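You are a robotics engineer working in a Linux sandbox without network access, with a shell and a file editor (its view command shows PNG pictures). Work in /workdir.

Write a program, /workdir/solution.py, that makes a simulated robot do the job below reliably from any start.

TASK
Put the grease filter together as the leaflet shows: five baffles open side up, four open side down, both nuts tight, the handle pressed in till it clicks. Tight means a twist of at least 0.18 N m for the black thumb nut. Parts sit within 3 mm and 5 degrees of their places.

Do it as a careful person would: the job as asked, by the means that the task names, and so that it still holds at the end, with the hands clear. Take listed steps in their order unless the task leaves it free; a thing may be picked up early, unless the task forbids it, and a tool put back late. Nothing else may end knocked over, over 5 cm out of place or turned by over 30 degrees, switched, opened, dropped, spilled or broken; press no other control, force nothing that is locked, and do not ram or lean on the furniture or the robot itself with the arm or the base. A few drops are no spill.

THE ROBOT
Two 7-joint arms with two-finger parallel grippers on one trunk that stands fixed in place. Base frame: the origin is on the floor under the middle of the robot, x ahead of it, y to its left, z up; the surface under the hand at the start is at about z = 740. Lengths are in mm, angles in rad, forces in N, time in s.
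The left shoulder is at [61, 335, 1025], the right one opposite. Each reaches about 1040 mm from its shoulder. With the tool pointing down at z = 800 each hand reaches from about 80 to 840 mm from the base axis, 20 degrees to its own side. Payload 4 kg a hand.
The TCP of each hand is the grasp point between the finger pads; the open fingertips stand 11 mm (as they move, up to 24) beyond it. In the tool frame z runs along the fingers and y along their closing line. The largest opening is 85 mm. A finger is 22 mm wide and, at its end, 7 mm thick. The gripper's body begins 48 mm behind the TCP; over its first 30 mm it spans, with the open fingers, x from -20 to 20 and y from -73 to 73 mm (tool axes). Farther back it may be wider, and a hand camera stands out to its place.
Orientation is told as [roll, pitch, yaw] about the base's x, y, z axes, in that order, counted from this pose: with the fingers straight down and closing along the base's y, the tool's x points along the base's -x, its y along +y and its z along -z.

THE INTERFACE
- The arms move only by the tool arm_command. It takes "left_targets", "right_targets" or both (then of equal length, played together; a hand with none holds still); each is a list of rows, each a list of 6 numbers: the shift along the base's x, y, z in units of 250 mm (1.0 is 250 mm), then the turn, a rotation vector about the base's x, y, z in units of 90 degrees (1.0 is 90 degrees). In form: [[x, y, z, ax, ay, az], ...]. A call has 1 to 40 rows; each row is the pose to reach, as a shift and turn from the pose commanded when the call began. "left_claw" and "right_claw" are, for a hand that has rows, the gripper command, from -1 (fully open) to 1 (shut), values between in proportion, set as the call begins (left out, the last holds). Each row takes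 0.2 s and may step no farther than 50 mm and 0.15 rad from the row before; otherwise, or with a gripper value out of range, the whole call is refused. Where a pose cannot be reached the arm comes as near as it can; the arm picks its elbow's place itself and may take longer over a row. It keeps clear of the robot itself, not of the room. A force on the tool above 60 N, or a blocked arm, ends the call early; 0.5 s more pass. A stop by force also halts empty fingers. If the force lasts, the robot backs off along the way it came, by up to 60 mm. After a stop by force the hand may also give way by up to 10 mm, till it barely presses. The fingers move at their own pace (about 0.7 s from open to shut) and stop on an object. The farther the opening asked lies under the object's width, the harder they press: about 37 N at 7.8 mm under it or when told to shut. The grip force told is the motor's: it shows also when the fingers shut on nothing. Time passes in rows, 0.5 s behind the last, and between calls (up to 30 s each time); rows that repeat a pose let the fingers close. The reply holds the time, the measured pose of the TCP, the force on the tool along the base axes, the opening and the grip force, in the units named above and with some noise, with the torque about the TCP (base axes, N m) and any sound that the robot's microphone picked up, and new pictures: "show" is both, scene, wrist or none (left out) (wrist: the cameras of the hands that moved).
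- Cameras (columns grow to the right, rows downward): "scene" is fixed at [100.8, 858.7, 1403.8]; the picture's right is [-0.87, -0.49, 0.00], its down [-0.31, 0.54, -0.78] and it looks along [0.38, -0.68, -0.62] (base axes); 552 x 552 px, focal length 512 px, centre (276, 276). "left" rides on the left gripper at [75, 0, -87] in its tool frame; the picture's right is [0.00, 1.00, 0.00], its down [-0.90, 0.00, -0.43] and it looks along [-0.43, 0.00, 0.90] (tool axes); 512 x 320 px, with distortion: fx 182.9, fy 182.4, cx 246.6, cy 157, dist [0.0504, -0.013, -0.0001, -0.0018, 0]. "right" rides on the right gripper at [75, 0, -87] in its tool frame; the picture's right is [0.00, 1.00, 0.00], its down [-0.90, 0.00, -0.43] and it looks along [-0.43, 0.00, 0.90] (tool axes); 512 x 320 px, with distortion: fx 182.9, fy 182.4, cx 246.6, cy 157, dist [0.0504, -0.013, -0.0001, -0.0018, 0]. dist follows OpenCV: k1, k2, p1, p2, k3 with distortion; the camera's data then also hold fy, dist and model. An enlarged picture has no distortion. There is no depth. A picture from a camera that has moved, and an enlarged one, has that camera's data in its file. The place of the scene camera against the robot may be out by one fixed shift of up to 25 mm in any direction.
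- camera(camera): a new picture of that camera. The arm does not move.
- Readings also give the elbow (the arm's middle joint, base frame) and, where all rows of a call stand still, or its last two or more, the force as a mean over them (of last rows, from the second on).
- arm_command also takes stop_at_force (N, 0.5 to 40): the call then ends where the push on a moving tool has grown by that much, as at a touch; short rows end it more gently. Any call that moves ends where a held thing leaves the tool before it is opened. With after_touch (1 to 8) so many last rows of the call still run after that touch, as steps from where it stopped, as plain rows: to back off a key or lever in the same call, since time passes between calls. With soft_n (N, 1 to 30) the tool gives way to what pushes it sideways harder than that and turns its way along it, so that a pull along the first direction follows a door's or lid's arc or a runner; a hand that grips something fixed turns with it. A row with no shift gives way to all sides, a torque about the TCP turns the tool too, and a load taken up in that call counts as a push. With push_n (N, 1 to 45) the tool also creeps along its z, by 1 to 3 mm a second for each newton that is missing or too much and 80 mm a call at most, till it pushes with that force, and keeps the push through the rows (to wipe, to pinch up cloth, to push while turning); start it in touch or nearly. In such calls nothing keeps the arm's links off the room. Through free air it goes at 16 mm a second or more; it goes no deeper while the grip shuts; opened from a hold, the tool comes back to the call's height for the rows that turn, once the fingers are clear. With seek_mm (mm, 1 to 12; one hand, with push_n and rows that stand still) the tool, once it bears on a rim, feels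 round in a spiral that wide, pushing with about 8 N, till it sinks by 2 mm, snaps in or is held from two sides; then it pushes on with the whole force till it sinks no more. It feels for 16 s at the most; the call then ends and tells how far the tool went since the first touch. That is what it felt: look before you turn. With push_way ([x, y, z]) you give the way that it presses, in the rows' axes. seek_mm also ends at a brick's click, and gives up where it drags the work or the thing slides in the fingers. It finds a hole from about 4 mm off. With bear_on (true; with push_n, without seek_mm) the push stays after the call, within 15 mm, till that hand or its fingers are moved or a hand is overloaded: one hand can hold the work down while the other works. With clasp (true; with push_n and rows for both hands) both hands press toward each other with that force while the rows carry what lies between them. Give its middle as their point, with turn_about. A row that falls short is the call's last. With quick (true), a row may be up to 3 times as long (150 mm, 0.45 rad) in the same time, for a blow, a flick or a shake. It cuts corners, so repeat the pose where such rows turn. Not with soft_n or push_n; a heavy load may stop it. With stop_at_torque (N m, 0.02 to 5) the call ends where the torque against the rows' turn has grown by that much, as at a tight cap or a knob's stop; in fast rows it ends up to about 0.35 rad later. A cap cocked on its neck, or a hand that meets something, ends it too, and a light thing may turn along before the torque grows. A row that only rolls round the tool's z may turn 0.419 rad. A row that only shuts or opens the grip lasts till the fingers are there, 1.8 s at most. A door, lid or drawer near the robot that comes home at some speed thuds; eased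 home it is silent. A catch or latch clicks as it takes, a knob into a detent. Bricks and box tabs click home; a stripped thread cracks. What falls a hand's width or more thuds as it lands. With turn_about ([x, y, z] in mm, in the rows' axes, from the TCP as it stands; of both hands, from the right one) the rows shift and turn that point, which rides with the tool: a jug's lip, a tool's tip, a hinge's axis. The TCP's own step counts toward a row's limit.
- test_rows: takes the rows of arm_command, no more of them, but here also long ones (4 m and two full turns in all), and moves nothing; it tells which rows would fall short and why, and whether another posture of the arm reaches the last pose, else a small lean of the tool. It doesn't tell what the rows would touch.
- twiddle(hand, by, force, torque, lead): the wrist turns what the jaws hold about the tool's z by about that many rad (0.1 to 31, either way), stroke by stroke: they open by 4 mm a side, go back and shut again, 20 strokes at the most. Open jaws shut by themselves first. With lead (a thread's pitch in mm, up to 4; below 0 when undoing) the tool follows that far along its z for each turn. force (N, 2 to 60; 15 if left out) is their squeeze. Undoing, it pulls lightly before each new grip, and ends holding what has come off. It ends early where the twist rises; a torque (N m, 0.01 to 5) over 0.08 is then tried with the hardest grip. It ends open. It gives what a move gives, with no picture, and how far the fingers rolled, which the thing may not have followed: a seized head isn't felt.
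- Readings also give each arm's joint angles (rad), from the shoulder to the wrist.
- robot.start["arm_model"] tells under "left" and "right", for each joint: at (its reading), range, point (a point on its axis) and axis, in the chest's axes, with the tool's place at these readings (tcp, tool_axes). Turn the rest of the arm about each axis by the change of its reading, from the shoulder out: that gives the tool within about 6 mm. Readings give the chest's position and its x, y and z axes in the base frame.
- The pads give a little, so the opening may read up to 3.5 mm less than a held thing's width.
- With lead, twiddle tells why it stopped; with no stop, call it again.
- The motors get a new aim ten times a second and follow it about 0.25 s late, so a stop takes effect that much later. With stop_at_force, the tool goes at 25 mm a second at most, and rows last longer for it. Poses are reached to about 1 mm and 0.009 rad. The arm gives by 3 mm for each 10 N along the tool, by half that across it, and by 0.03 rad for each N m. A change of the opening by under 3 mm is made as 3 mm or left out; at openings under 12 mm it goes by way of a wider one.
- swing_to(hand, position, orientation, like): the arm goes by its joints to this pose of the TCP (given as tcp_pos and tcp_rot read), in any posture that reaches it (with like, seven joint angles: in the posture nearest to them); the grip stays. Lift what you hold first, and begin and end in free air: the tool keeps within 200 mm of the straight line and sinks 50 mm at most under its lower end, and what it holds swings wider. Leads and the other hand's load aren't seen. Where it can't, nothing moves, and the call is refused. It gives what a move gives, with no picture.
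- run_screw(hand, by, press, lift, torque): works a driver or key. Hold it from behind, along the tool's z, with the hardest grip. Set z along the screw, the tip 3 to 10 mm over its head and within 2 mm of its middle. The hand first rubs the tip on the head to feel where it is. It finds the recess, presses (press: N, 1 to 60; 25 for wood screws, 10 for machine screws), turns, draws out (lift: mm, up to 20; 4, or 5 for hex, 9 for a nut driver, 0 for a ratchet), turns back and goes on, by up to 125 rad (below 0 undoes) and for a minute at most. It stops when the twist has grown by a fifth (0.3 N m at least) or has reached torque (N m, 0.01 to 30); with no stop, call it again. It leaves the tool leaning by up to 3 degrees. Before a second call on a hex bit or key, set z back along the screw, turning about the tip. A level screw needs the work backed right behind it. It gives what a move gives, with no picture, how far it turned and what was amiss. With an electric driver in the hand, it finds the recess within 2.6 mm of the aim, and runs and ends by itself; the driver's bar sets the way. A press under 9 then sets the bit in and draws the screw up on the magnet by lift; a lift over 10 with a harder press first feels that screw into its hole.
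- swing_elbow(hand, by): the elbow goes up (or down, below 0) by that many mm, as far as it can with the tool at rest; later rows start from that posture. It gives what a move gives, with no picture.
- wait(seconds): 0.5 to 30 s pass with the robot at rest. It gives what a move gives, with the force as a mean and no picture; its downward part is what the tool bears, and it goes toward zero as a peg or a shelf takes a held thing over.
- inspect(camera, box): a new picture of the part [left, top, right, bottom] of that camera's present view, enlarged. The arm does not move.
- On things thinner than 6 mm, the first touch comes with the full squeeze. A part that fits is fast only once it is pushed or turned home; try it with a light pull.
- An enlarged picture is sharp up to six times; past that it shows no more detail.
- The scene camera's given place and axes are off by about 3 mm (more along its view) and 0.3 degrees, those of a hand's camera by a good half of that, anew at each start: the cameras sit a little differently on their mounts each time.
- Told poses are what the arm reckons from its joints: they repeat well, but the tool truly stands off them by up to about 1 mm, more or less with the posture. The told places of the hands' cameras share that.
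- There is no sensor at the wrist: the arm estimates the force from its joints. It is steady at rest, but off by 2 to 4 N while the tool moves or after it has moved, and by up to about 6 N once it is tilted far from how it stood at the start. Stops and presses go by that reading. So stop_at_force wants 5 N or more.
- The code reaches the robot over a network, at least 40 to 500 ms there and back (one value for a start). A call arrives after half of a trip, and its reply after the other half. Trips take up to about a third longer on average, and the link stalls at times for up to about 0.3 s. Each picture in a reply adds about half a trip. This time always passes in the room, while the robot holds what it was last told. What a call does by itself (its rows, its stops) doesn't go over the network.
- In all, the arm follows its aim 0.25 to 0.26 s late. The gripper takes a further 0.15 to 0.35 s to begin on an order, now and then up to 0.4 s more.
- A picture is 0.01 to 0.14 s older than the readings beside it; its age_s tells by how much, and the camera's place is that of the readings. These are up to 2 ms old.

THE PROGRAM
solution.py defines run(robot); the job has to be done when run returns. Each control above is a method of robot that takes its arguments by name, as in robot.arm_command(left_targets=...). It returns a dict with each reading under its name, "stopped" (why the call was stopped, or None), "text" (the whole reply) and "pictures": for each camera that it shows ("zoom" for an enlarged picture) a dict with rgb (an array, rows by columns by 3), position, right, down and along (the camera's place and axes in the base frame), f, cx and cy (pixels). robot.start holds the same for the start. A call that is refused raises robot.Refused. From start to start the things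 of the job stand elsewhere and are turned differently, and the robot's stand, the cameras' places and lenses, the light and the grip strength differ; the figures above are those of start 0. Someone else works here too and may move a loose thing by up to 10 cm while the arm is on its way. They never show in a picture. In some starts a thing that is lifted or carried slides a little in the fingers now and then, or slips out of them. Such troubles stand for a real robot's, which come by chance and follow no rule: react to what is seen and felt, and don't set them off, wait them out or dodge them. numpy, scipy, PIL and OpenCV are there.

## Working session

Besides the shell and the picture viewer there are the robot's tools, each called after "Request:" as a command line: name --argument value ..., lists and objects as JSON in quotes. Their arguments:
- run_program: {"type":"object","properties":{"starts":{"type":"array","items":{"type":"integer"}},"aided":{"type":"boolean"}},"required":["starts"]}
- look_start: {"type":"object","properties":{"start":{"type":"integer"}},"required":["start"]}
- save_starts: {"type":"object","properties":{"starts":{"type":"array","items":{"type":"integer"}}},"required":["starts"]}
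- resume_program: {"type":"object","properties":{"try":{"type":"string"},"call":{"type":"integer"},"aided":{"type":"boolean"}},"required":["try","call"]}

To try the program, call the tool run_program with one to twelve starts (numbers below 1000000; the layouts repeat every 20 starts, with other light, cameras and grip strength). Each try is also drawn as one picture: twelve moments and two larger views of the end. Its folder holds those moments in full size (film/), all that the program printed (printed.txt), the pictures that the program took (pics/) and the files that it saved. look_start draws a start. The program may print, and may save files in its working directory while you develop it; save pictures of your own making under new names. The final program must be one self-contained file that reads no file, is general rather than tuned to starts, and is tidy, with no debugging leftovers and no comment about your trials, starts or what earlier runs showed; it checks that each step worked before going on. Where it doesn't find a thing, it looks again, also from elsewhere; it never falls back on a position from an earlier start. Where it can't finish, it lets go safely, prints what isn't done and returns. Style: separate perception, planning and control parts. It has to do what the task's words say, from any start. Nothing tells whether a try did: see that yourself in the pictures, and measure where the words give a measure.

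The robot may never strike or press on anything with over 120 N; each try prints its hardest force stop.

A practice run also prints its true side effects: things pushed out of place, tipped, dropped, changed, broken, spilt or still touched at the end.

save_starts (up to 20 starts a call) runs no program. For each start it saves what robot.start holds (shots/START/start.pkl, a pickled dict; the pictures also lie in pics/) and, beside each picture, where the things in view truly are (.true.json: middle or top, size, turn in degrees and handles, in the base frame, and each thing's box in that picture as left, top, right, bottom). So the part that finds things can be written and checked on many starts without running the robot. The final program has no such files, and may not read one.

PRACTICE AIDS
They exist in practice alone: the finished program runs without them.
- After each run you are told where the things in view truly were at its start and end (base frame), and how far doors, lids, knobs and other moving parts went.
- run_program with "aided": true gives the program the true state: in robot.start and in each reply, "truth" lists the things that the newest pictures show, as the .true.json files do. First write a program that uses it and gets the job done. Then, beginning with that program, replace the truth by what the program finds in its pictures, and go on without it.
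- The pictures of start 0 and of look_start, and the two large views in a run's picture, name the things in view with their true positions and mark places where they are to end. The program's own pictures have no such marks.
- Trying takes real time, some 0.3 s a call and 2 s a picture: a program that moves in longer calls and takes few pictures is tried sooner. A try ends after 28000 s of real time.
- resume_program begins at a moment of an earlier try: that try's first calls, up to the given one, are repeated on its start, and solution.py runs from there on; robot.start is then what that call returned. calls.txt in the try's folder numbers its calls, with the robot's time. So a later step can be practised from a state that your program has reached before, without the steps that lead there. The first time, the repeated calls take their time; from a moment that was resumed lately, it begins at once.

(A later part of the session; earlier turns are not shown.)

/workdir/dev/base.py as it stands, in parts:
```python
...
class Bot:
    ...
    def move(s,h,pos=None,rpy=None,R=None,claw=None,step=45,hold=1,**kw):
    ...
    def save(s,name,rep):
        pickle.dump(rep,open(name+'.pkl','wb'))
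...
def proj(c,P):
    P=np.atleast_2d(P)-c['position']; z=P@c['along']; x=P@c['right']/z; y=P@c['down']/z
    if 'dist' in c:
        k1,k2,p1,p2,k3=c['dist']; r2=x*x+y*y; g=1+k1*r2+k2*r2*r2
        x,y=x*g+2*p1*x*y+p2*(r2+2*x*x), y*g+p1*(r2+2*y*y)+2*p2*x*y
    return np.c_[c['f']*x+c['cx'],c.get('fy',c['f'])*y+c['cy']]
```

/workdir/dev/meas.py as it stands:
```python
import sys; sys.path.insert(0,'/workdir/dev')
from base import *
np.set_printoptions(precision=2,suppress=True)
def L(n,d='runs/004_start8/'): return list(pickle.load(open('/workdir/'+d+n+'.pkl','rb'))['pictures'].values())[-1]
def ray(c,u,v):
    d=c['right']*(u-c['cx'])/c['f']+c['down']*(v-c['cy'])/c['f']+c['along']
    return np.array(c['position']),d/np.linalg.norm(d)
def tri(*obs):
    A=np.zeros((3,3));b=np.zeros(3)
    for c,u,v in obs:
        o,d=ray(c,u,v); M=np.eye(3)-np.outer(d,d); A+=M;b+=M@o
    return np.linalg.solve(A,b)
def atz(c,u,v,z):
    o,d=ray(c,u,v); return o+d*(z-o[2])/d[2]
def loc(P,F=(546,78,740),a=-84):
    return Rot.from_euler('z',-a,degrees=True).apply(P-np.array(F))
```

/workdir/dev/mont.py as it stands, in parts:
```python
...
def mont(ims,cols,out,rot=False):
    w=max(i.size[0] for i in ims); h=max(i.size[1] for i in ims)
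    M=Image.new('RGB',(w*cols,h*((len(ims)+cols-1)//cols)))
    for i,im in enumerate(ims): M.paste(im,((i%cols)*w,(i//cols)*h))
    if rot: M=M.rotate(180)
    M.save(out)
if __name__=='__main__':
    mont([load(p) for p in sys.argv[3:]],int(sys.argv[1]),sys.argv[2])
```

View /workdir/v/a.png

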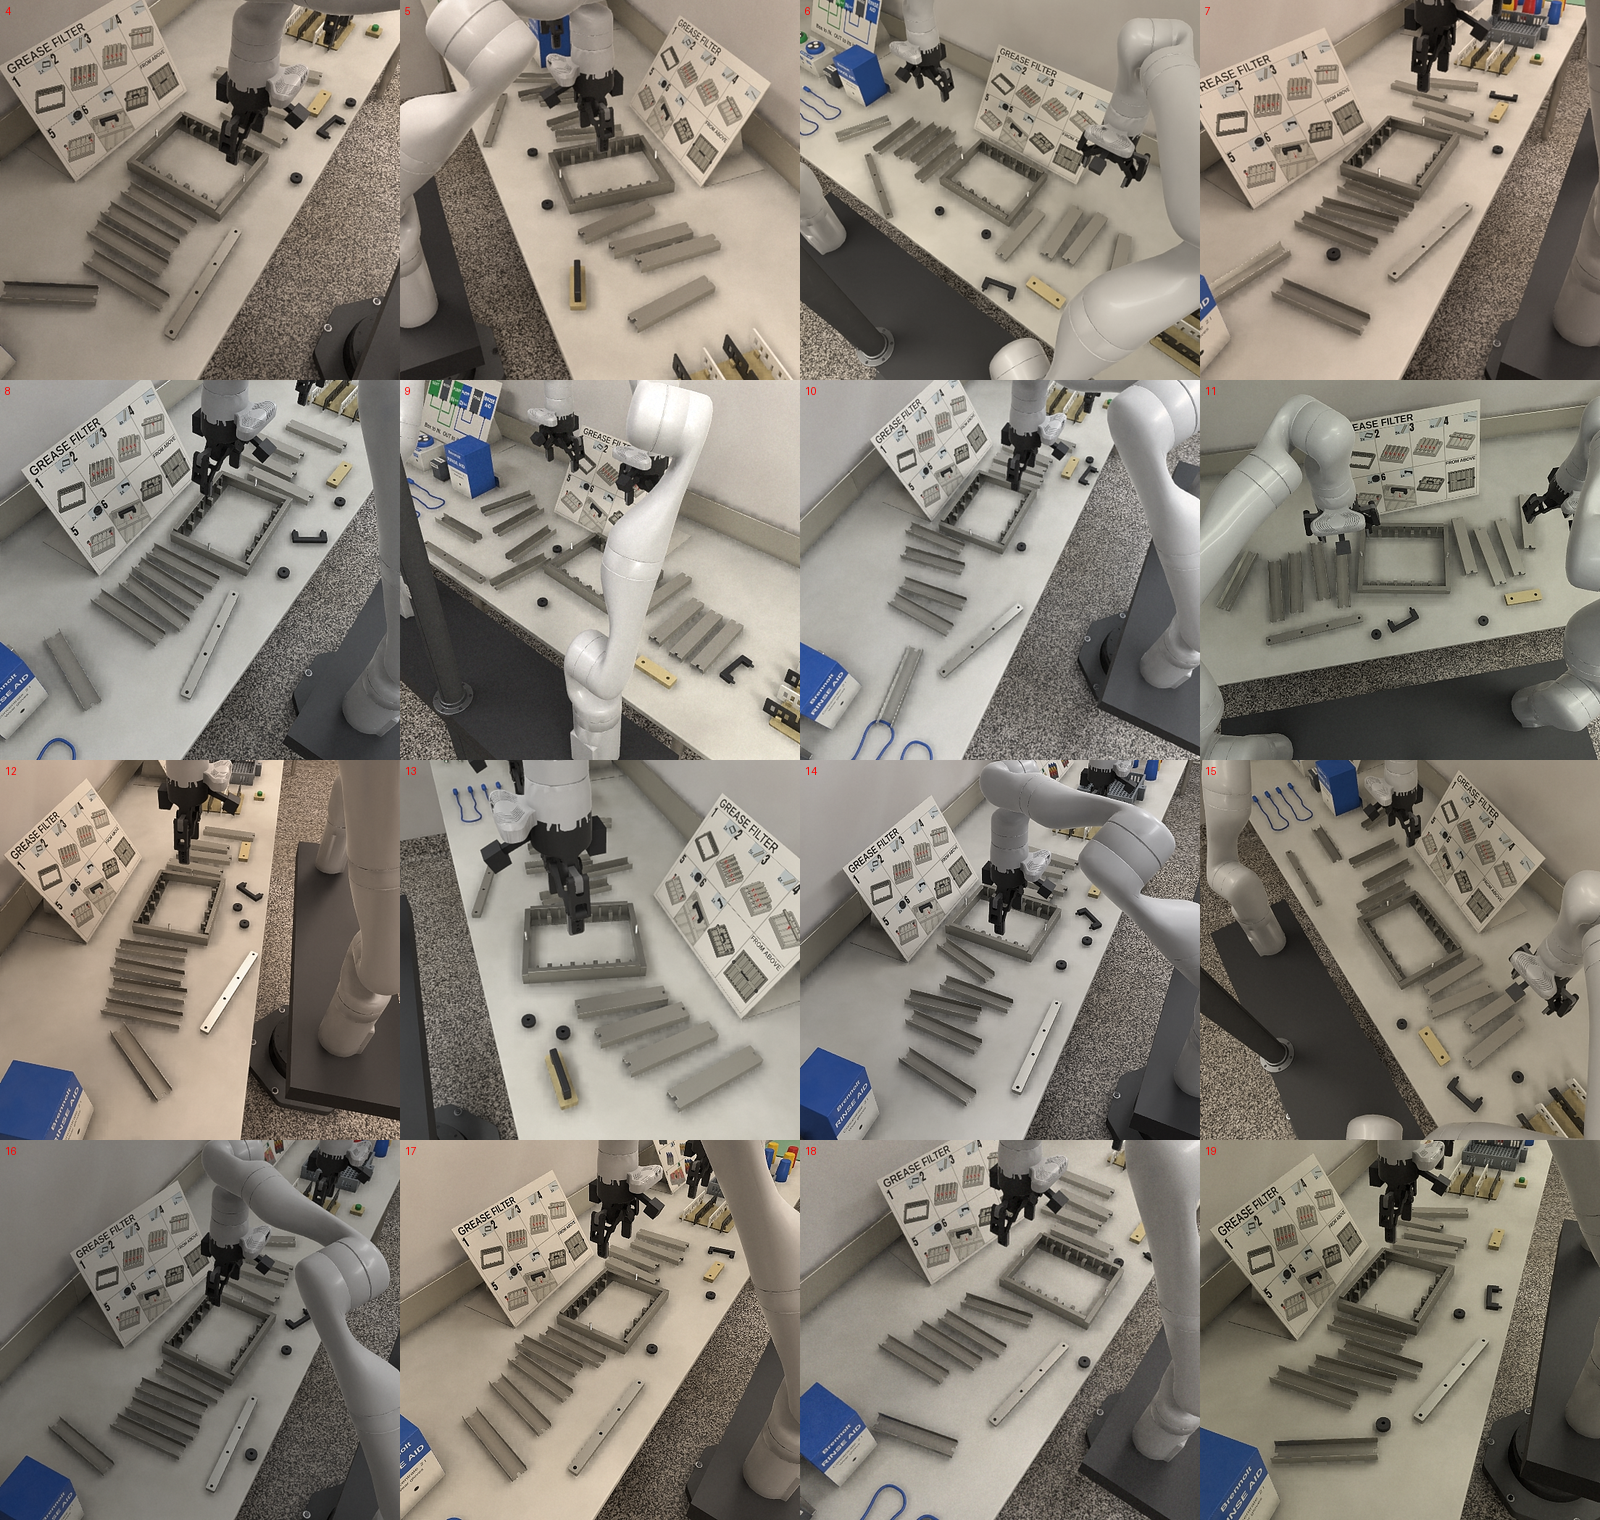

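```bash
cd /workdir; cat > dev/geofit.py <<'EOF'
import sys; sys.path.insert(0,'/workdir/dev')
from meas import *
from scipy.ndimage import map_coordinates, gaussian_filter1d
from scipy.optimize import least_squares
def boxedges(b):
    lo,hi=np.array(b[0::2],float),np.array(b[1::2],float); E=[]
    for ax in range(3):
        o=[i for i in range(3) if i!=ax]
        for s0 in (0,1):
            for s1 in (0,1):
                p=lo.copy(); p[o[0]]=(lo,hi)[s0][o[0]]; p[o[1]]=(lo,hi)[s1][o[1]]; q=p.copy(); q[ax]=hi[ax]; E.append((p,q))
    return E
def srt(b): 
    return [min(b[0],b[1]),max(b[0],b[1]),min(b[2],b[3]),max(b[2],b[3]),min(b[4],b[5]),max(b[4],b[5])]
def hidden(P,o,boxes,eps=0.3):
    B=np.array(boxes,float); lo=B[:,0::2]+eps; hi=B[:,1::2]-eps
    d=(o-P); d=np.where(abs(d)<1e-9,1e-9,d)
    t0=(lo[None]-P[:,None])/d[:,None]; t1=(hi[None]-P[:,None])/d[:,None]
    a=np.minimum(t0,t1).max(2); b=np.maximum(t0,t1).min(2)
    return ((a<b)&(b>0)&(a<1)).any(1)
def frame(p):
    E=[];B=[]
    for s in (1,-1):
        for b in ([-p['xi'],p['xi'],s*p['yi'],s*108,0,p['hl']],[s*p['xi'],s*134,-108,108,0,p['hs']]):
            b=srt(b);B.append(b);E+=boxedges(b)
        b=srt([-p['xi'],p['xi'],s*p['yl'],s*p['yi'],0,p['zl']]);B.append(b);E+=[e for e in boxedges(b) if e[0][2]>0.5 and e[1][2]>0.5]
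        for k in range(-4,5):
            x=k*p['pitch']
            b=srt([x-p['rw'],x+p['rw'],s*p['yr'],s*p['yi'],p['zl'],p['zr']]);B.append(b);E+=boxedges(b)
            for t in (1,-1):
                E.append((np.array([x+t*p['rt'],s*p['yr'],p['zt']]),np.array([x+t*p['rt'],s*p['yi'],p['zt']])))
                E.append((np.array([x+t*p['rt'],s*p['yr'],p['zt']]),np.array([x+t*p['rw'],s*p['yr'],p['zr']])))
            E.append((np.array([x-p['rt'],s*p['yr'],p['zt']]),np.array([x+p['rt'],s*p['yr'],p['zt']])))
            if k%2:
                b=srt([x-p['pw'],x+p['pw'],s*p['p0'],s*p['p1'],p['zl'],p['zp']]);B.append(b);E+=boxedges(b)
    return np.array(E),B
def gfit(model,p0,cams,T0,free_cam=True,S=(5,4,3,2,2,1.5),step=2.0,out=None,fix=()):
    keys=[k for k in p0 if k not in fix]; p=dict(p0)
    E,B=model(p); n=np.maximum(1,(np.linalg.norm(E[:,1]-E[:,0],axis=1)/step).astype(int))
    idx=np.repeat(np.arange(len(E)),n); fr=np.concatenate([(np.arange(k)+.5)/k for k in n])[:,None]
    def pts(p):
        E,B=model(p); return E[idx,0]*(1-fr)+E[idx,1]*fr,(E[idx,1]-E[idx,0]),B
    ims=[cv2.GaussianBlur(c['rgb'].astype(np.float32).mean(2),(0,0),0.6) for c in cams]
    x=np.r_[[p[k] for k in keys],np.zeros(6*len(cams))]; nk=len(keys)
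    def world(P,x,j):
        d=x[nk+6*j:nk+6*j+6]; return (Rot.from_rotvec(d[3:]/100).apply(P)+d[:3])@T0[:3,:3].T+T0[:3,3]
    for s in S:
        p.update(zip(keys,x[:nk])); P,D,B=pts(p); M=[]
        for j,c in enumerate(cams):
            o=(c['position']-T0[:3,3])@T0[:3,:3]
            u=proj(c,world(P,x,j)); t=proj(c,world(P+D/np.linalg.norm(D,axis=1)[:,None]*.1,x,j))-u; t/=np.linalg.norm(t,axis=1)[:,None]; nr=np.c_[-t[:,1],t[:,0]]
            ok=~hidden(P,o,B)&(u[:,0]>8)&(u[:,0]<504)&(u[:,1]>8)&(u[:,1]<312)
            ss=np.arange(-s-2,s+2.01,.25); G=u[:,None,None]+nr[:,None,None]*ss[None,:,None,None]+t[:,None,None]*np.array([-1.5,0,1.5])[None,None,:,None]-0.5
            pr=map_coordinates(ims[j],[G[...,1],G[...,0]],order=1).mean(2)
            g=np.hypot(gaussian_filter1d(pr,3,axis=1,order=1),4*gaussian_filter1d(pr,3,axis=1,order=2))*4
            sc=g*np.exp(-.5*(ss/s)**2); k=sc.argmax(1); gm=g[np.arange(len(k)),k]
            ok&=(gm>1.5)&(abs(ss[k])<s)&(pr.min(1)>38)
            M.append((ok,u+nr*ss[k][:,None],nr,u))
        def res(x):
            q=dict(p); q.update(zip(keys,x[:nk])); P,_,_=pts(q); R=[]
            for j,c in enumerate(cams):
                ok,m,nr,_=M[j]; R.append(((proj(c,world(P[ok],x,j))-m[ok])*nr[ok]).sum(1))
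            d=x[nk:].reshape(-1,6)
            return np.concatenate(R+[((d-d.mean(0))*3).ravel(),d.mean(0)*.3])
        x=least_squares(res,x,loss='cauchy',f_scale=0.7,max_nfev=8).x
    p.update(zip(keys,x[:nk])); print({k:round(float(v),2) for k,v in p.items()}); print(x[nk:].reshape(-1,6))
    if out:
        from mont import mont,Image
        o=[]
        for j,c in enumerate(cams):
            im=cv2.resize(c['rgb'],None,fx=1.5,fy=1.5); ok,m,nr,u=M[j]
            for a in u[ok]*1.5: im[int(a[1]),int(a[0])]=(255,0,0)
            o.append(Image.fromarray(im))
        mont(o[:4],2,out)
    return p
def Tz(c,a):
    T=np.eye(4);T[:3,:3]=Rot.from_euler('z',a,degrees=True).as_matrix();T[:3,3]=c;return T
if __name__=='__main__':
    cams=[L(n+'_z') for n in ['top1','top4','obl0','obl1','top0','top2','top3','obl4']]
    F=np.array([546,78,740.])+Rot.from_euler('z',-84,degrees=True).apply([1.5,0,0])
    gfit(frame,dict(xi=120,yi=96.5,hl=34,hs=28,yl=74,zl=3,pitch=25,rw=2.2,rt=1,yr=89.5,zr=29,zt=34,pw=4.6,p0=76,p1=88,zp=25),cams,Tz(F,-84),S=(8,6,5,4,3,2,2,1.5),out='/workdir/v/a.png')
EOF
time python3 dev/geofit.py
```

```text
Traceback (most recent call last):
  File "/workdir/dev/geofit.py", line 81, in <module>
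    gfit(frame,dict(xi=120,yi=96.5,hl=34,hs=28,yl=74,zl=3,pitch=25,rw=2.2,rt=1,yr=89.5,zr=29,zt=34,pw=4.6,p0=76,p1=88,zp=25),cams,Tz(F,-84),S=(8,6,5,4,3,2,2,1.5),out='/workdir/v/a.png')
    ~~~~^^^^^^^^^^^^^^^^^^^^^^^^^^^^^^^^^^^^^^^^^^^^^^^^^^^^^^^^^^^^^^^^^^^^^^^^^^^^^^^^^^^^^^^^^^^^^^^^^^^^^^^^^^^^^^^^^^^^^^^^^^^^^^^^^^^^^^^^^^^^^^^^^^^^^^^^^^^^^^^^^^^^^^^^^^^^^^^^^
  File "/workdir/dev/geofit.py", line 65, in gfit
    x=least_squares(res,x,loss='cauchy',f_scale=0.7,max_nfev=8).x
      ~~~~~~~~~~~~~^^^^^^^^^^^^^^^^^^^^^^^^^^^^^^^^^^^^^^^^^^^^
  File "/workdir/dev/geofit.py", line 60, in res
    q=dict(p); q.update(zip(keys,x[:nk])); P,_,_=pts(q); R=[]
                                                 ~~~^^^
  File "/workdir/dev/geofit.py", line 42, in pts
    E,B=model(p); return E[idx,0]*(1-fr)+E[idx,1]*fr,(E[idx,1]-E[idx,0]),B
                         ~^^^^^^^
IndexError: index 450 is out of bounds for axis 0 with size 450

real	0m2.220s
user	0m2.750s
sys	0m0.191s
```

View /workdir/v/a.png

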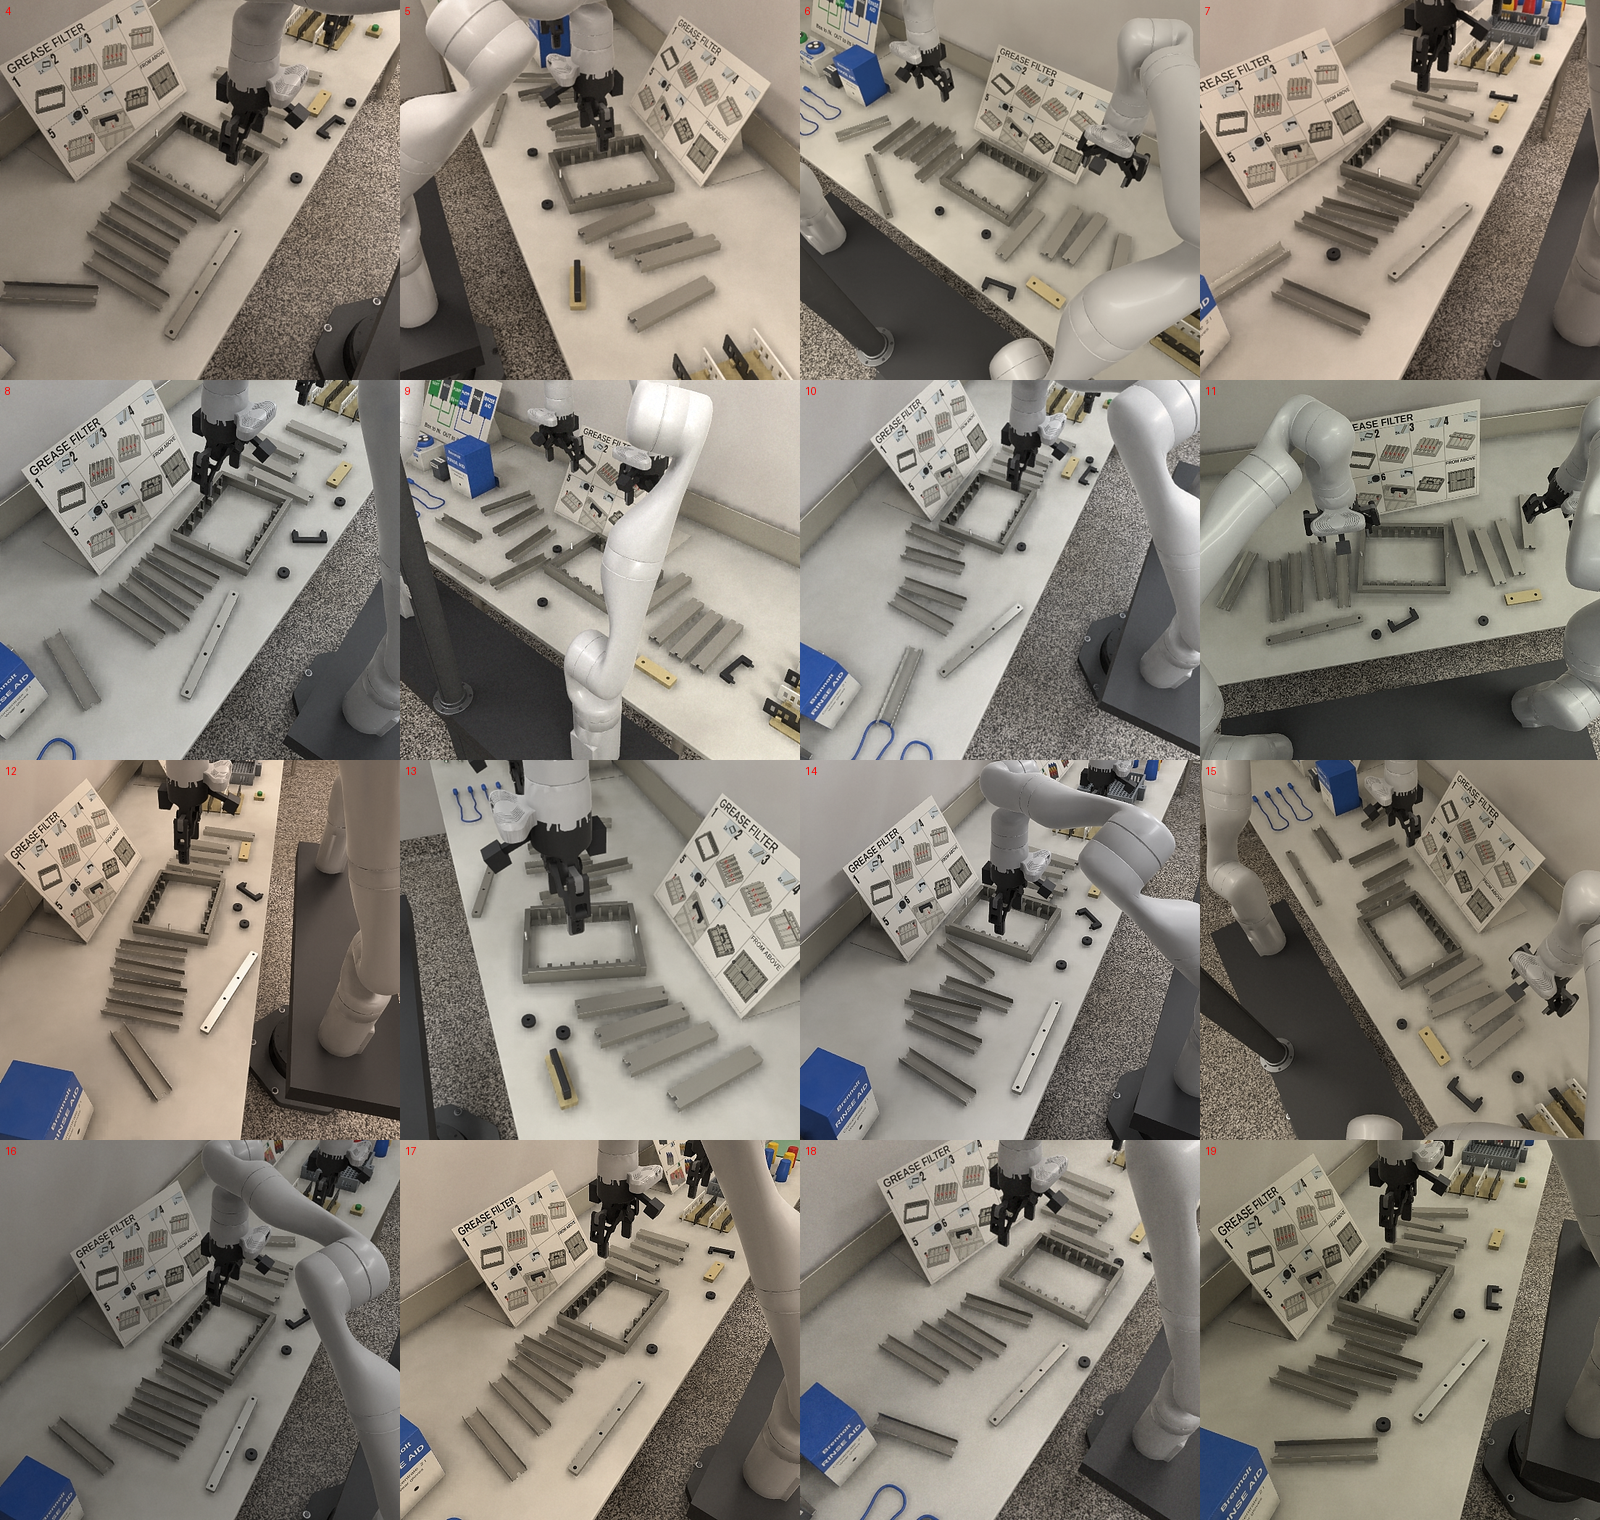

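```bash
cd /workdir; sed -i "s/E+=\[e for e in boxedges(b) if e\[0\]\[2\]>0.5 and e\[1\]\[2\]>0.5\]/E+=boxedges(b)[:4]/" dev/geofit.py; sed -i "s/yl=74,zl=3/yl=74,zl=2/" dev/geofit.py; time python3 dev/geofit.py
```

```text
{'xi': 120.67, 'yi': 96.84, 'hl': 38.43, 'hs': 31.36, 'yl': 76.87, 'zl': 0.04, 'pitch': 25.06, 'rw': 2.39, 'rt': 0.68, 'yr': 89.25, 'zr': 36.9, 'zt': 38.86, 'pw': 4.73, 'p0': 76.65, 'p1': 88.79, 'zp': 28.74}
[[ 0.07  0.91 -2.96  1.79  0.13  0.15]
 [ 0.32  0.32 -4.54  0.37  0.7   0.12]
 [ 0.47  3.88 -3.53  1.21  0.    0.29]
 [ 0.64  2.94 -3.41  1.17  0.18  0.41]
 [ 0.02  0.37 -3.56  0.84  0.25 -0.03]
 [-0.12  1.22 -2.78  1.5   0.52  0.14]
 [ 0.35  0.87 -4.73  2.16  0.19  0.04]
 [ 0.44  3.65 -2.05 -0.06 -0.29  0.3 ]]
real	0m9.646s
user	0m14.517s
sys	0m0.124s
```

```bash
cd /workdir; python3 -c "
from dev.meas import *
t4=L('top4_z');o0=L('obl0_z')
print(loc(t4['position']),loc(o0['position']))
def yz(v1,v2,u1=211,u2=224):
    (a,d),(b,e)=ray(t4,u1,v1),ray(o0,u2,v2); a,b=loc(a),loc(b); d=loc(d,(0,0,0)); e=loc(e,(0,0,0))
    t=np.linalg.solve(np.c_[d[1:],-e[1:]],(b-a)[1:]); return a+d*t[0], b+e*t[1]
for n,v1,v2 in [('post front',120,157),('post back',162,183),('ledge front',112,95),('wall in top',196,226),('wall out top',235,246),('junction',170,137),('rib tip',168,213)]: print(n,*yz(v1,v2))
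import cv2
a=cv2.resize(t4['rgb'][90:260,140:420],None,fx=2.7,fy=2.7,interpolation=cv2.INTER_CUBIC);b=cv2.resize(o0['rgb'][80:250,140:420],None,fx=2.7,fy=2.7,interpolation=cv2.INTER_CUBIC)
im=np.clip((np.hstack([a,b]).astype(float)-45)*2.6,0,255).astype(np.uint8)
cv2.imwrite('v/a.png',im[...,::-1])
"
```

```text
[-67.57  59.29 190.2 ] [-68.21 -59.7  141.1 ]
post front [-72.71  75.82  29.66] [-72.97  75.82  29.66]
post back [-72.75  88.21  29.15] [-73.2   88.21  29.15]
ledge front [-73.47  75.6    5.66] [-73.47  75.6    5.66]
wall in top [-72.47  95.94  38.58] [-73.13  95.94  38.58]
wall out top [-72.5  106.82  38.38] [-73.33 106.82  38.38]
junction [-73.52  95.18   5.38] [-73.82  95.18   5.38]
rib tip [-72.42  87.98  39.62] [-72.97  87.98  39.62]
```

View /workdir/v/a.png

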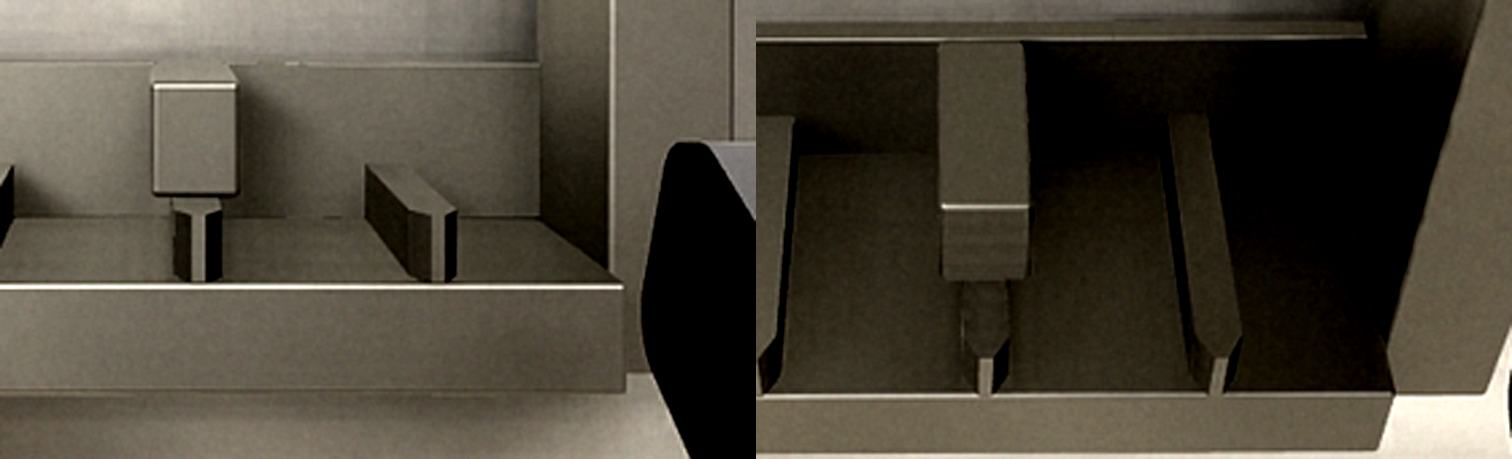

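```bash
cd /workdir; cat > dev/g2.py <<'EOF'
from geofit import *
cams=[L(n+'_z') for n in ['top1','top4','obl0','obl1','top0','top2','top3','obl4']]
F=np.array([546,78,740.])+Rot.from_euler('z',-84,degrees=True).apply([1.8,-0.3,0])
gfit(frame,dict(xi=121,yi=96.5,hl=38,hs=31,yl=76,zl=5,pitch=25,rw=2.5,rt=.8,yr=89,zr=34,zt=38,pw=4.8,p0=76,p1=88.3,zp=29),cams,Tz(F,-84),S=(5,4,3,3,2,2,2,1.5,1.5),out='/workdir/v/a.png')
EOF
cd dev; python3 g2.py
```

```text
{'xi': 120.67, 'yi': 96.73, 'hl': 38.39, 'hs': 31.5, 'yl': 76.73, 'zl': 3.0, 'pitch': 25.08, 'rw': 2.36, 'rt': 0.64, 'yr': 89.12, 'zr': 37.52, 'zt': 38.84, 'pw': 4.74, 'p0': 76.55, 'p1': 88.8, 'zp': 28.66}
[[-0.27  1.2  -2.72  1.96  0.4   0.09]
 [ 0.06  0.42 -3.87 -0.58  0.47  0.04]
 [ 0.13  4.42 -3.46  1.01 -0.01  0.19]
 [ 0.27  3.64 -3.28  0.81  0.18  0.4 ]
 [-0.28  0.66 -3.69  0.72  0.22  0.01]
 [-0.35  1.53 -2.61  2.    0.6   0.11]
 [-0.02  0.63 -3.01 -0.42  0.32  0.06]
 [-0.11  4.16 -2.67 -0.27 -0.03  0.48]]
```

View /workdir/v/a.png

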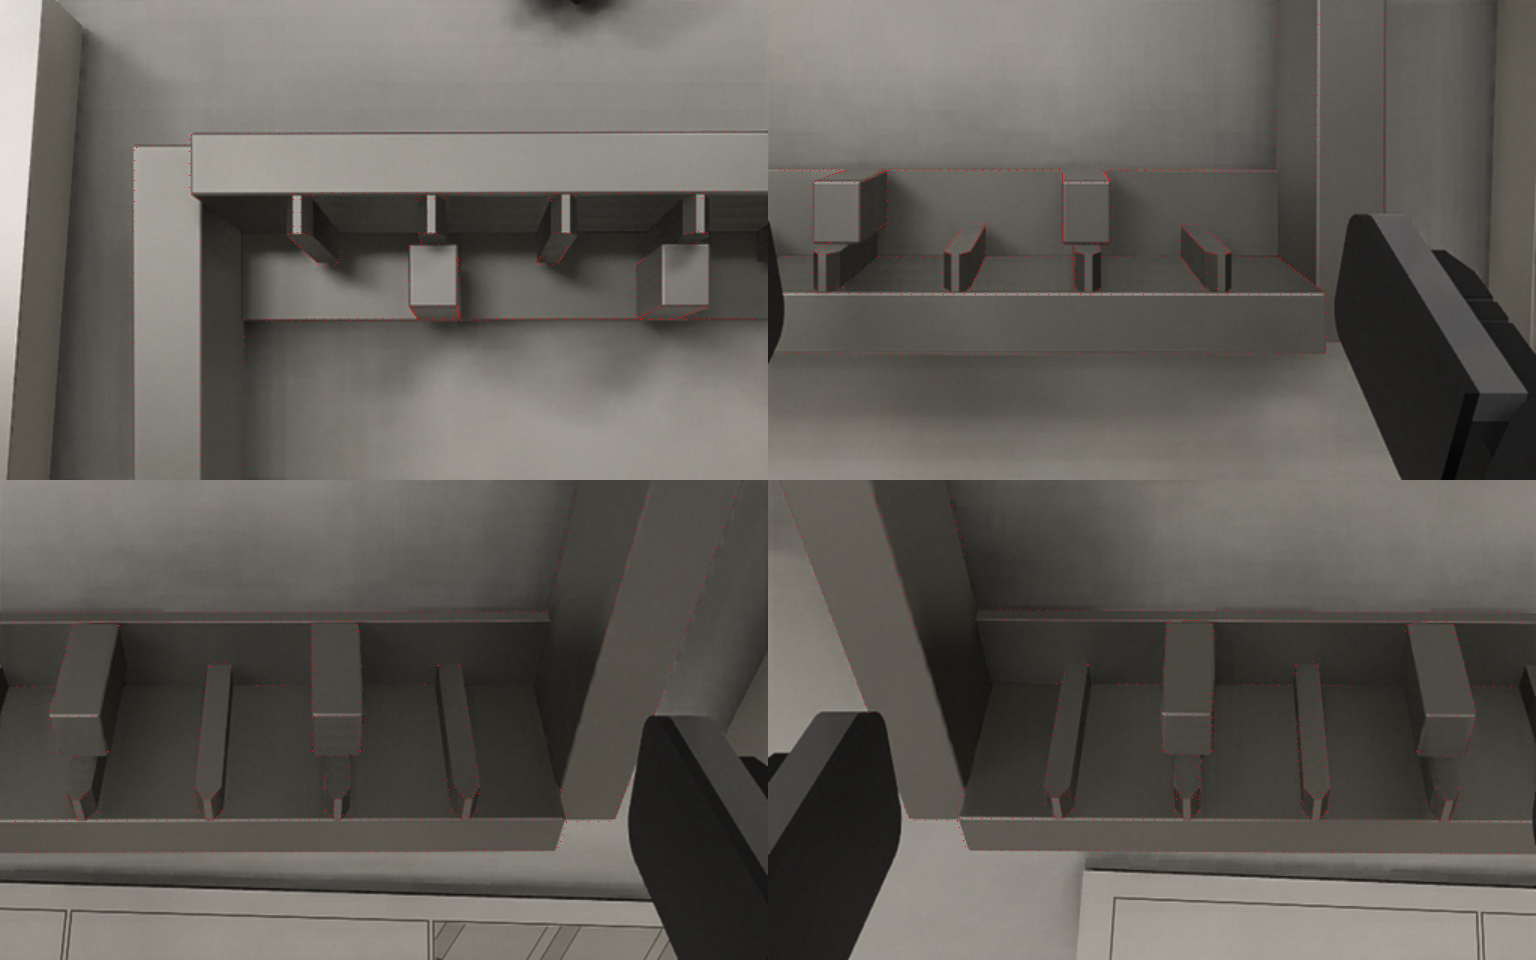

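```bash
cd /workdir; cat dev/base.py > solution.py; cat >> solution.py <<'EOF'
def run(robot):
    b=Bot(robot); h='left'
    def st(n):
        r=b.last; print(n,r[h+'_tcp_pos'],r[h+'_tcp_rot'],'F',r[h+'_wrist_force'],'w',r[h+'_grip_width'],r[h+'_grasp_force'],'t',r['clock'],r['stopped'])
    cl=lambda w: 1-2*w/85
    b.move(h,[450,560,800],rpy=[0,0,0]); st('arr')
    for d in ([0,0,0],[0.3,0,0],[0.3,0.3,0],[0.3,0.3,0.3],[0,0,0]):
        b.move(h,np.array([450,560,800])+d,rpy=[0,0,0],hold=0); st('corr%s'%d)
    for w in (85,46,36,28,22,14,8,0):
        b.move(h,[450,560,800],rpy=[0,0,0],claw=cl(w),hold=4,show='wrist'); st(w); b.save(f'open{w}',b.last)
        b.move(h,[450,560,770],rpy=[0,0,0])
        b.move(h,[450,560,745],rpy=[0,0,0],stop_at_force=6,step=2); st(' touch')
        if w==85: print(b.last['text'])
    # flange pinch
    a=np.radians(4); n=np.array([-np.sin(a),np.cos(a),0])
    P=np.array([566,270,740.])
    b.move(h,[450,560,830],claw=cl(14))
    b.move(h,P+n*17.4+[0,0,90],rpy=[0,0,a]); b.move(h,P+n*17.4+[0,0,50],rpy=[0,0,a])
    b.move(h,P+n*17.4+[0,0,27.5],rpy=[0,0,a],stop_at_force=8); st('down')
    b.move(h,claw=1,hold=4); st('pinch')
    b.move(h,P+n*17.4+[0,0,90],rpy=[0,0,a],show='wrist'); st('lift'); b.save('pinch',b.last); print(b.last['text'])
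    F=np.array([546,78,740.]); a=np.radians(6); n=np.array([-np.sin(a),np.cos(a),0])
    b.move(h,F+n*(-100+17.4)+[0,0,90],rpy=[0,0,a]);b.move(h,F+n*(-100+17.4)+[0,0,72],rpy=[0,0,a],show='wrist'); st('hover'); b.save('hover',b.last)
    b.move(h,F+n*(-100+17.4)+[0,0,29],rpy=[0,0,a],stop_at_force=8,show='wrist'); st('in'); b.save('in',b.last)
    b.move(h,claw=cl(10),hold=4); st('open')
    b.move(h,F+n*(-100+17.4)+[0,0,120],rpy=[0,0,a],show='wrist'); b.save('out',b.last)
    P=np.array([580,454,740.]);a=np.radians(1)
    b.move(h,P+[0,0,90],rpy=[0,0,a],claw=cl(46));b.move(h,P+[0,0,50],rpy=[0,0,a]);b.move(h,P+[0,0,26],rpy=[0,0,a],stop_at_force=8); st('down')
    b.move(h,claw=1,hold=4); st('grip')
    b.move(h,P+[0,0,90],rpy=[0,0,a],show='wrist'); st('lift'); b.save('across',b.last)
    a=np.radians(6)
    b.move(h,F+[0,0,90],rpy=[0,0,a]);b.move(h,F+[0,0,72],rpy=[0,0,a],show='wrist'); st('hover'); b.save('hover2',b.last)
    b.move(h,F+[0,0,27],rpy=[0,0,a],stop_at_force=8,show='wrist'); st('in'); b.save('in2',b.last)
    b.move(h,claw=cl(44),hold=4); st('open')
    b.move(h,F+[0,0,150],rpy=[0,0,a],show='wrist'); b.save('out2',b.last)
EOF
```

```text
(no output)
```

Request:
run_program --starts '[8]' --aided true

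```text
start 8: the program ran to its end; ended at 85 s after 51 calls; force stops 0; side effects: none; picture: runs/005_start8/film.png
truly, at the start (base frame, mm): filter frame middle [546.0, 78.0, 768.0], turned -84.0 degrees; steel baffle middle [566.0, 270.0, 749.0], turned -86.0 degrees; steel baffle middle [565.0, 330.0, 749.0], turned -90.0 degrees; steel baffle middle [558.0, 389.0, 749.0], turned -93.0 degrees; steel baffle middle [580.0, 454.0, 749.0], turned -89.0 degrees; steel baffle middle [592.0, 614.0, 749.0], turned 72.0 degrees; steel baffle middle [514.0, -109.0, 749.0], turned -89.0 degrees; steel baffle middle [595.0, -163.0, 749.0], turned -90.0 degrees; steel baffle middle [617.0, -245.0, 749.0], turned -89.0 degrees; steel baffle middle [534.0, -361.0, 749.0], turned -90.0 degrees; clamp bar middle [392.0, 389.0, 746.0], turned -78.0 degrees; black thumb nut middle [357.0, 142.0, 747.0], turned -143.0 degrees; black thumb nut middle [351.0, -151.0, 747.0], turned -164.0 degrees; black filter handle middle [362.0, 2.0, 747.0], turned -145.0 degrees; handle block middle [400.0, -250.0, 747.0], turned -90.0 degrees; leaflet middle [814.0, 203.0, 873.0], turned -88.0 degrees
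truly, at the end (base frame, mm): filter frame middle [546.0, 78.0, 768.0], turned -84.0 degrees; steel baffle middle [557.0, -21.0, 752.0], turned -84.0 degrees; steel baffle middle [565.0, 330.0, 749.0], turned -90.0 degrees; steel baffle middle [558.0, 389.0, 749.0], turned -93.0 degrees; steel baffle middle [545.0, 77.0, 752.0], turned -84.0 degrees; steel baffle middle [592.0, 614.0, 749.0], turned 72.0 degrees; steel baffle middle [514.0, -109.0, 749.0], turned -89.0 degrees; steel baffle middle [595.0, -163.0, 749.0], turned -90.0 degrees; steel baffle middle [617.0, -245.0, 749.0], turned -89.0 degrees; steel baffle middle [534.0, -361.0, 749.0], turned -90.0 degrees; clamp bar middle [392.0, 389.0, 746.0], turned -78.0 degrees; black thumb nut middle [357.0, 142.0, 747.0], turned -143.0 degrees; black thumb nut middle [351.0, -151.0, 747.0], turned -164.0 degrees; black filter handle middle [362.0, 2.0, 747.0], turned -145.0 degrees; handle block middle [400.0, -250.0, 747.0], turned -90.0 degrees; leaflet middle [814.0, 203.0, 873.0], turned -88.0 degrees
1.0, -0.4, 0.6] w 8.4 0.1 t 37.5 None
 touch [450.7, 560.0, 764.7] [0.007, 0.003, -0.004] F [0.9, 0.7, 1.1] w 8.4 0.1 t 40.5 stopped in row 6 (left hand): the force on the tool changed by as much as was asked; the commanded pose now lies on the row's line, as far along as the tool got
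0 [449.0, 559.5, 799.7] [-0.007, -0.004, 0.005] F [1.9, -0.5, -0.1] w 0.0 29.5 t 42.1 None
 touch [450.6, 560.5, 764.3] [0.0, 0.002, -0.004] F [0.2, -1.3, 1.1] w 0.0 29.9 t 45.0 stopped in row 6 (left hand): the force on the tool changed by as much as was asked; the commanded pose now lies on the row's line, as far along as the tool got
down [564.4, 287.1, 767.4] [-0.003, -0.002, 0.073] F [0.7, 0.3, 0.3] w 14.1 0.1 t 51.3 None
pinch [564.4, 287.2, 767.5] [-0.003, -0.002, 0.073] F [0.9, 0.2, 0.3] w 2.4 31.4 t 53.5 None
lift [565.2, 288.0, 829.9] [-0.002, 0.005, 0.065] F [1.3, -1.3, -0.6] w 2.4 31.0 t 54.8 None
clock: 54.8
left_tcp_pos: [565.2, 288.0, 829.9]
left_tcp_rot: [-0.002, 0.005, 0.065]
left_wrist_force: [1.3, -1.3, -0.6]
left_ft_torque: [0.16, 0.25, 0.0]
left_grip_width: 2.4
left_grasp_force: 31.0
left_joint angles: [-0.421, 0.913, -0.913, 1.564, 0.789, 1.073, 2.377]
left_elbow: [358.0, 472.1, 1286.1]
right_tcp_pos: [511.8, -184.3, 1005.0]
right_tcp_rot: [0.002, 0.0, -0.002]
right_wrist_force: [-1.0, 0.8, 0.3]
right_ft_torque: [0.01, -0.13, 0.13]
right_grip_width: 85.1
right_grasp_force: 0.0
right_joint angles: [-0.187, 0.559, -0.829, 1.424, 0.412, 1.337, 2.48]
right_elbow: [274.0, -378.1, 1384.0]
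left joints allow a turn about the tool's z of: [0.873, -6.283]
chest position: [-0.1, -0.0, 1024.8]
chest axes: [[1.0, 0.0, 0.0], [0.0, 1.0, 0.0], [0.0, 0.0, 1.0]]
hover [553.9, -3.8, 812.0] [-0.004, 0.003, 0.108] F [-0.3, 0.4, -2.4] w 2.4 31.1 t 58.2 None
in [555.6, -4.0, 770.7] [0.005, -0.002, 0.107] F [-0.2, 0.7, 2.1] w 2.4 31.8 t 60.8 None
open [555.6, -4.1, 770.7] [0.007, -0.002, 0.107] F [1.1, -0.3, -0.6] w 9.9 0.0 t 63.3 None
down [580.3, 453.4, 766.3] [0.003, -0.002, 0.021] F [1.5, -0.6, -0.7] w 46.0 0.0 t 70.5 None
grip [580.1, 453.7, 766.7] [0.003, -0.002, 0.021] F [-0.4, 0.7, 1.2] w 36.1 36.7 t 73.0 None
lift [579.8, 453.8, 830.0] [-0.002, 0.003, 0.021] F [0.5, -0.5, -1.8] w 36.1 36.1 t 74.2 None
hover [546.3, 77.8, 812.1] [0.005, 0.003, 0.108] F [0.6, 0.0, -0.8] w 36.1 36.2 t 78.0 None
in [546.2, 77.4, 769.4] [0.0, -0.002, 0.108] F [1.7, 0.2, 4.2] w 36.1 36.2 t 80.7 None
open [546.2, 77.3, 769.5] [-0.002, -0.002, 0.108] F [1.6, -0.4, -0.7] w 44.0 0.0 t 83.7 None
```

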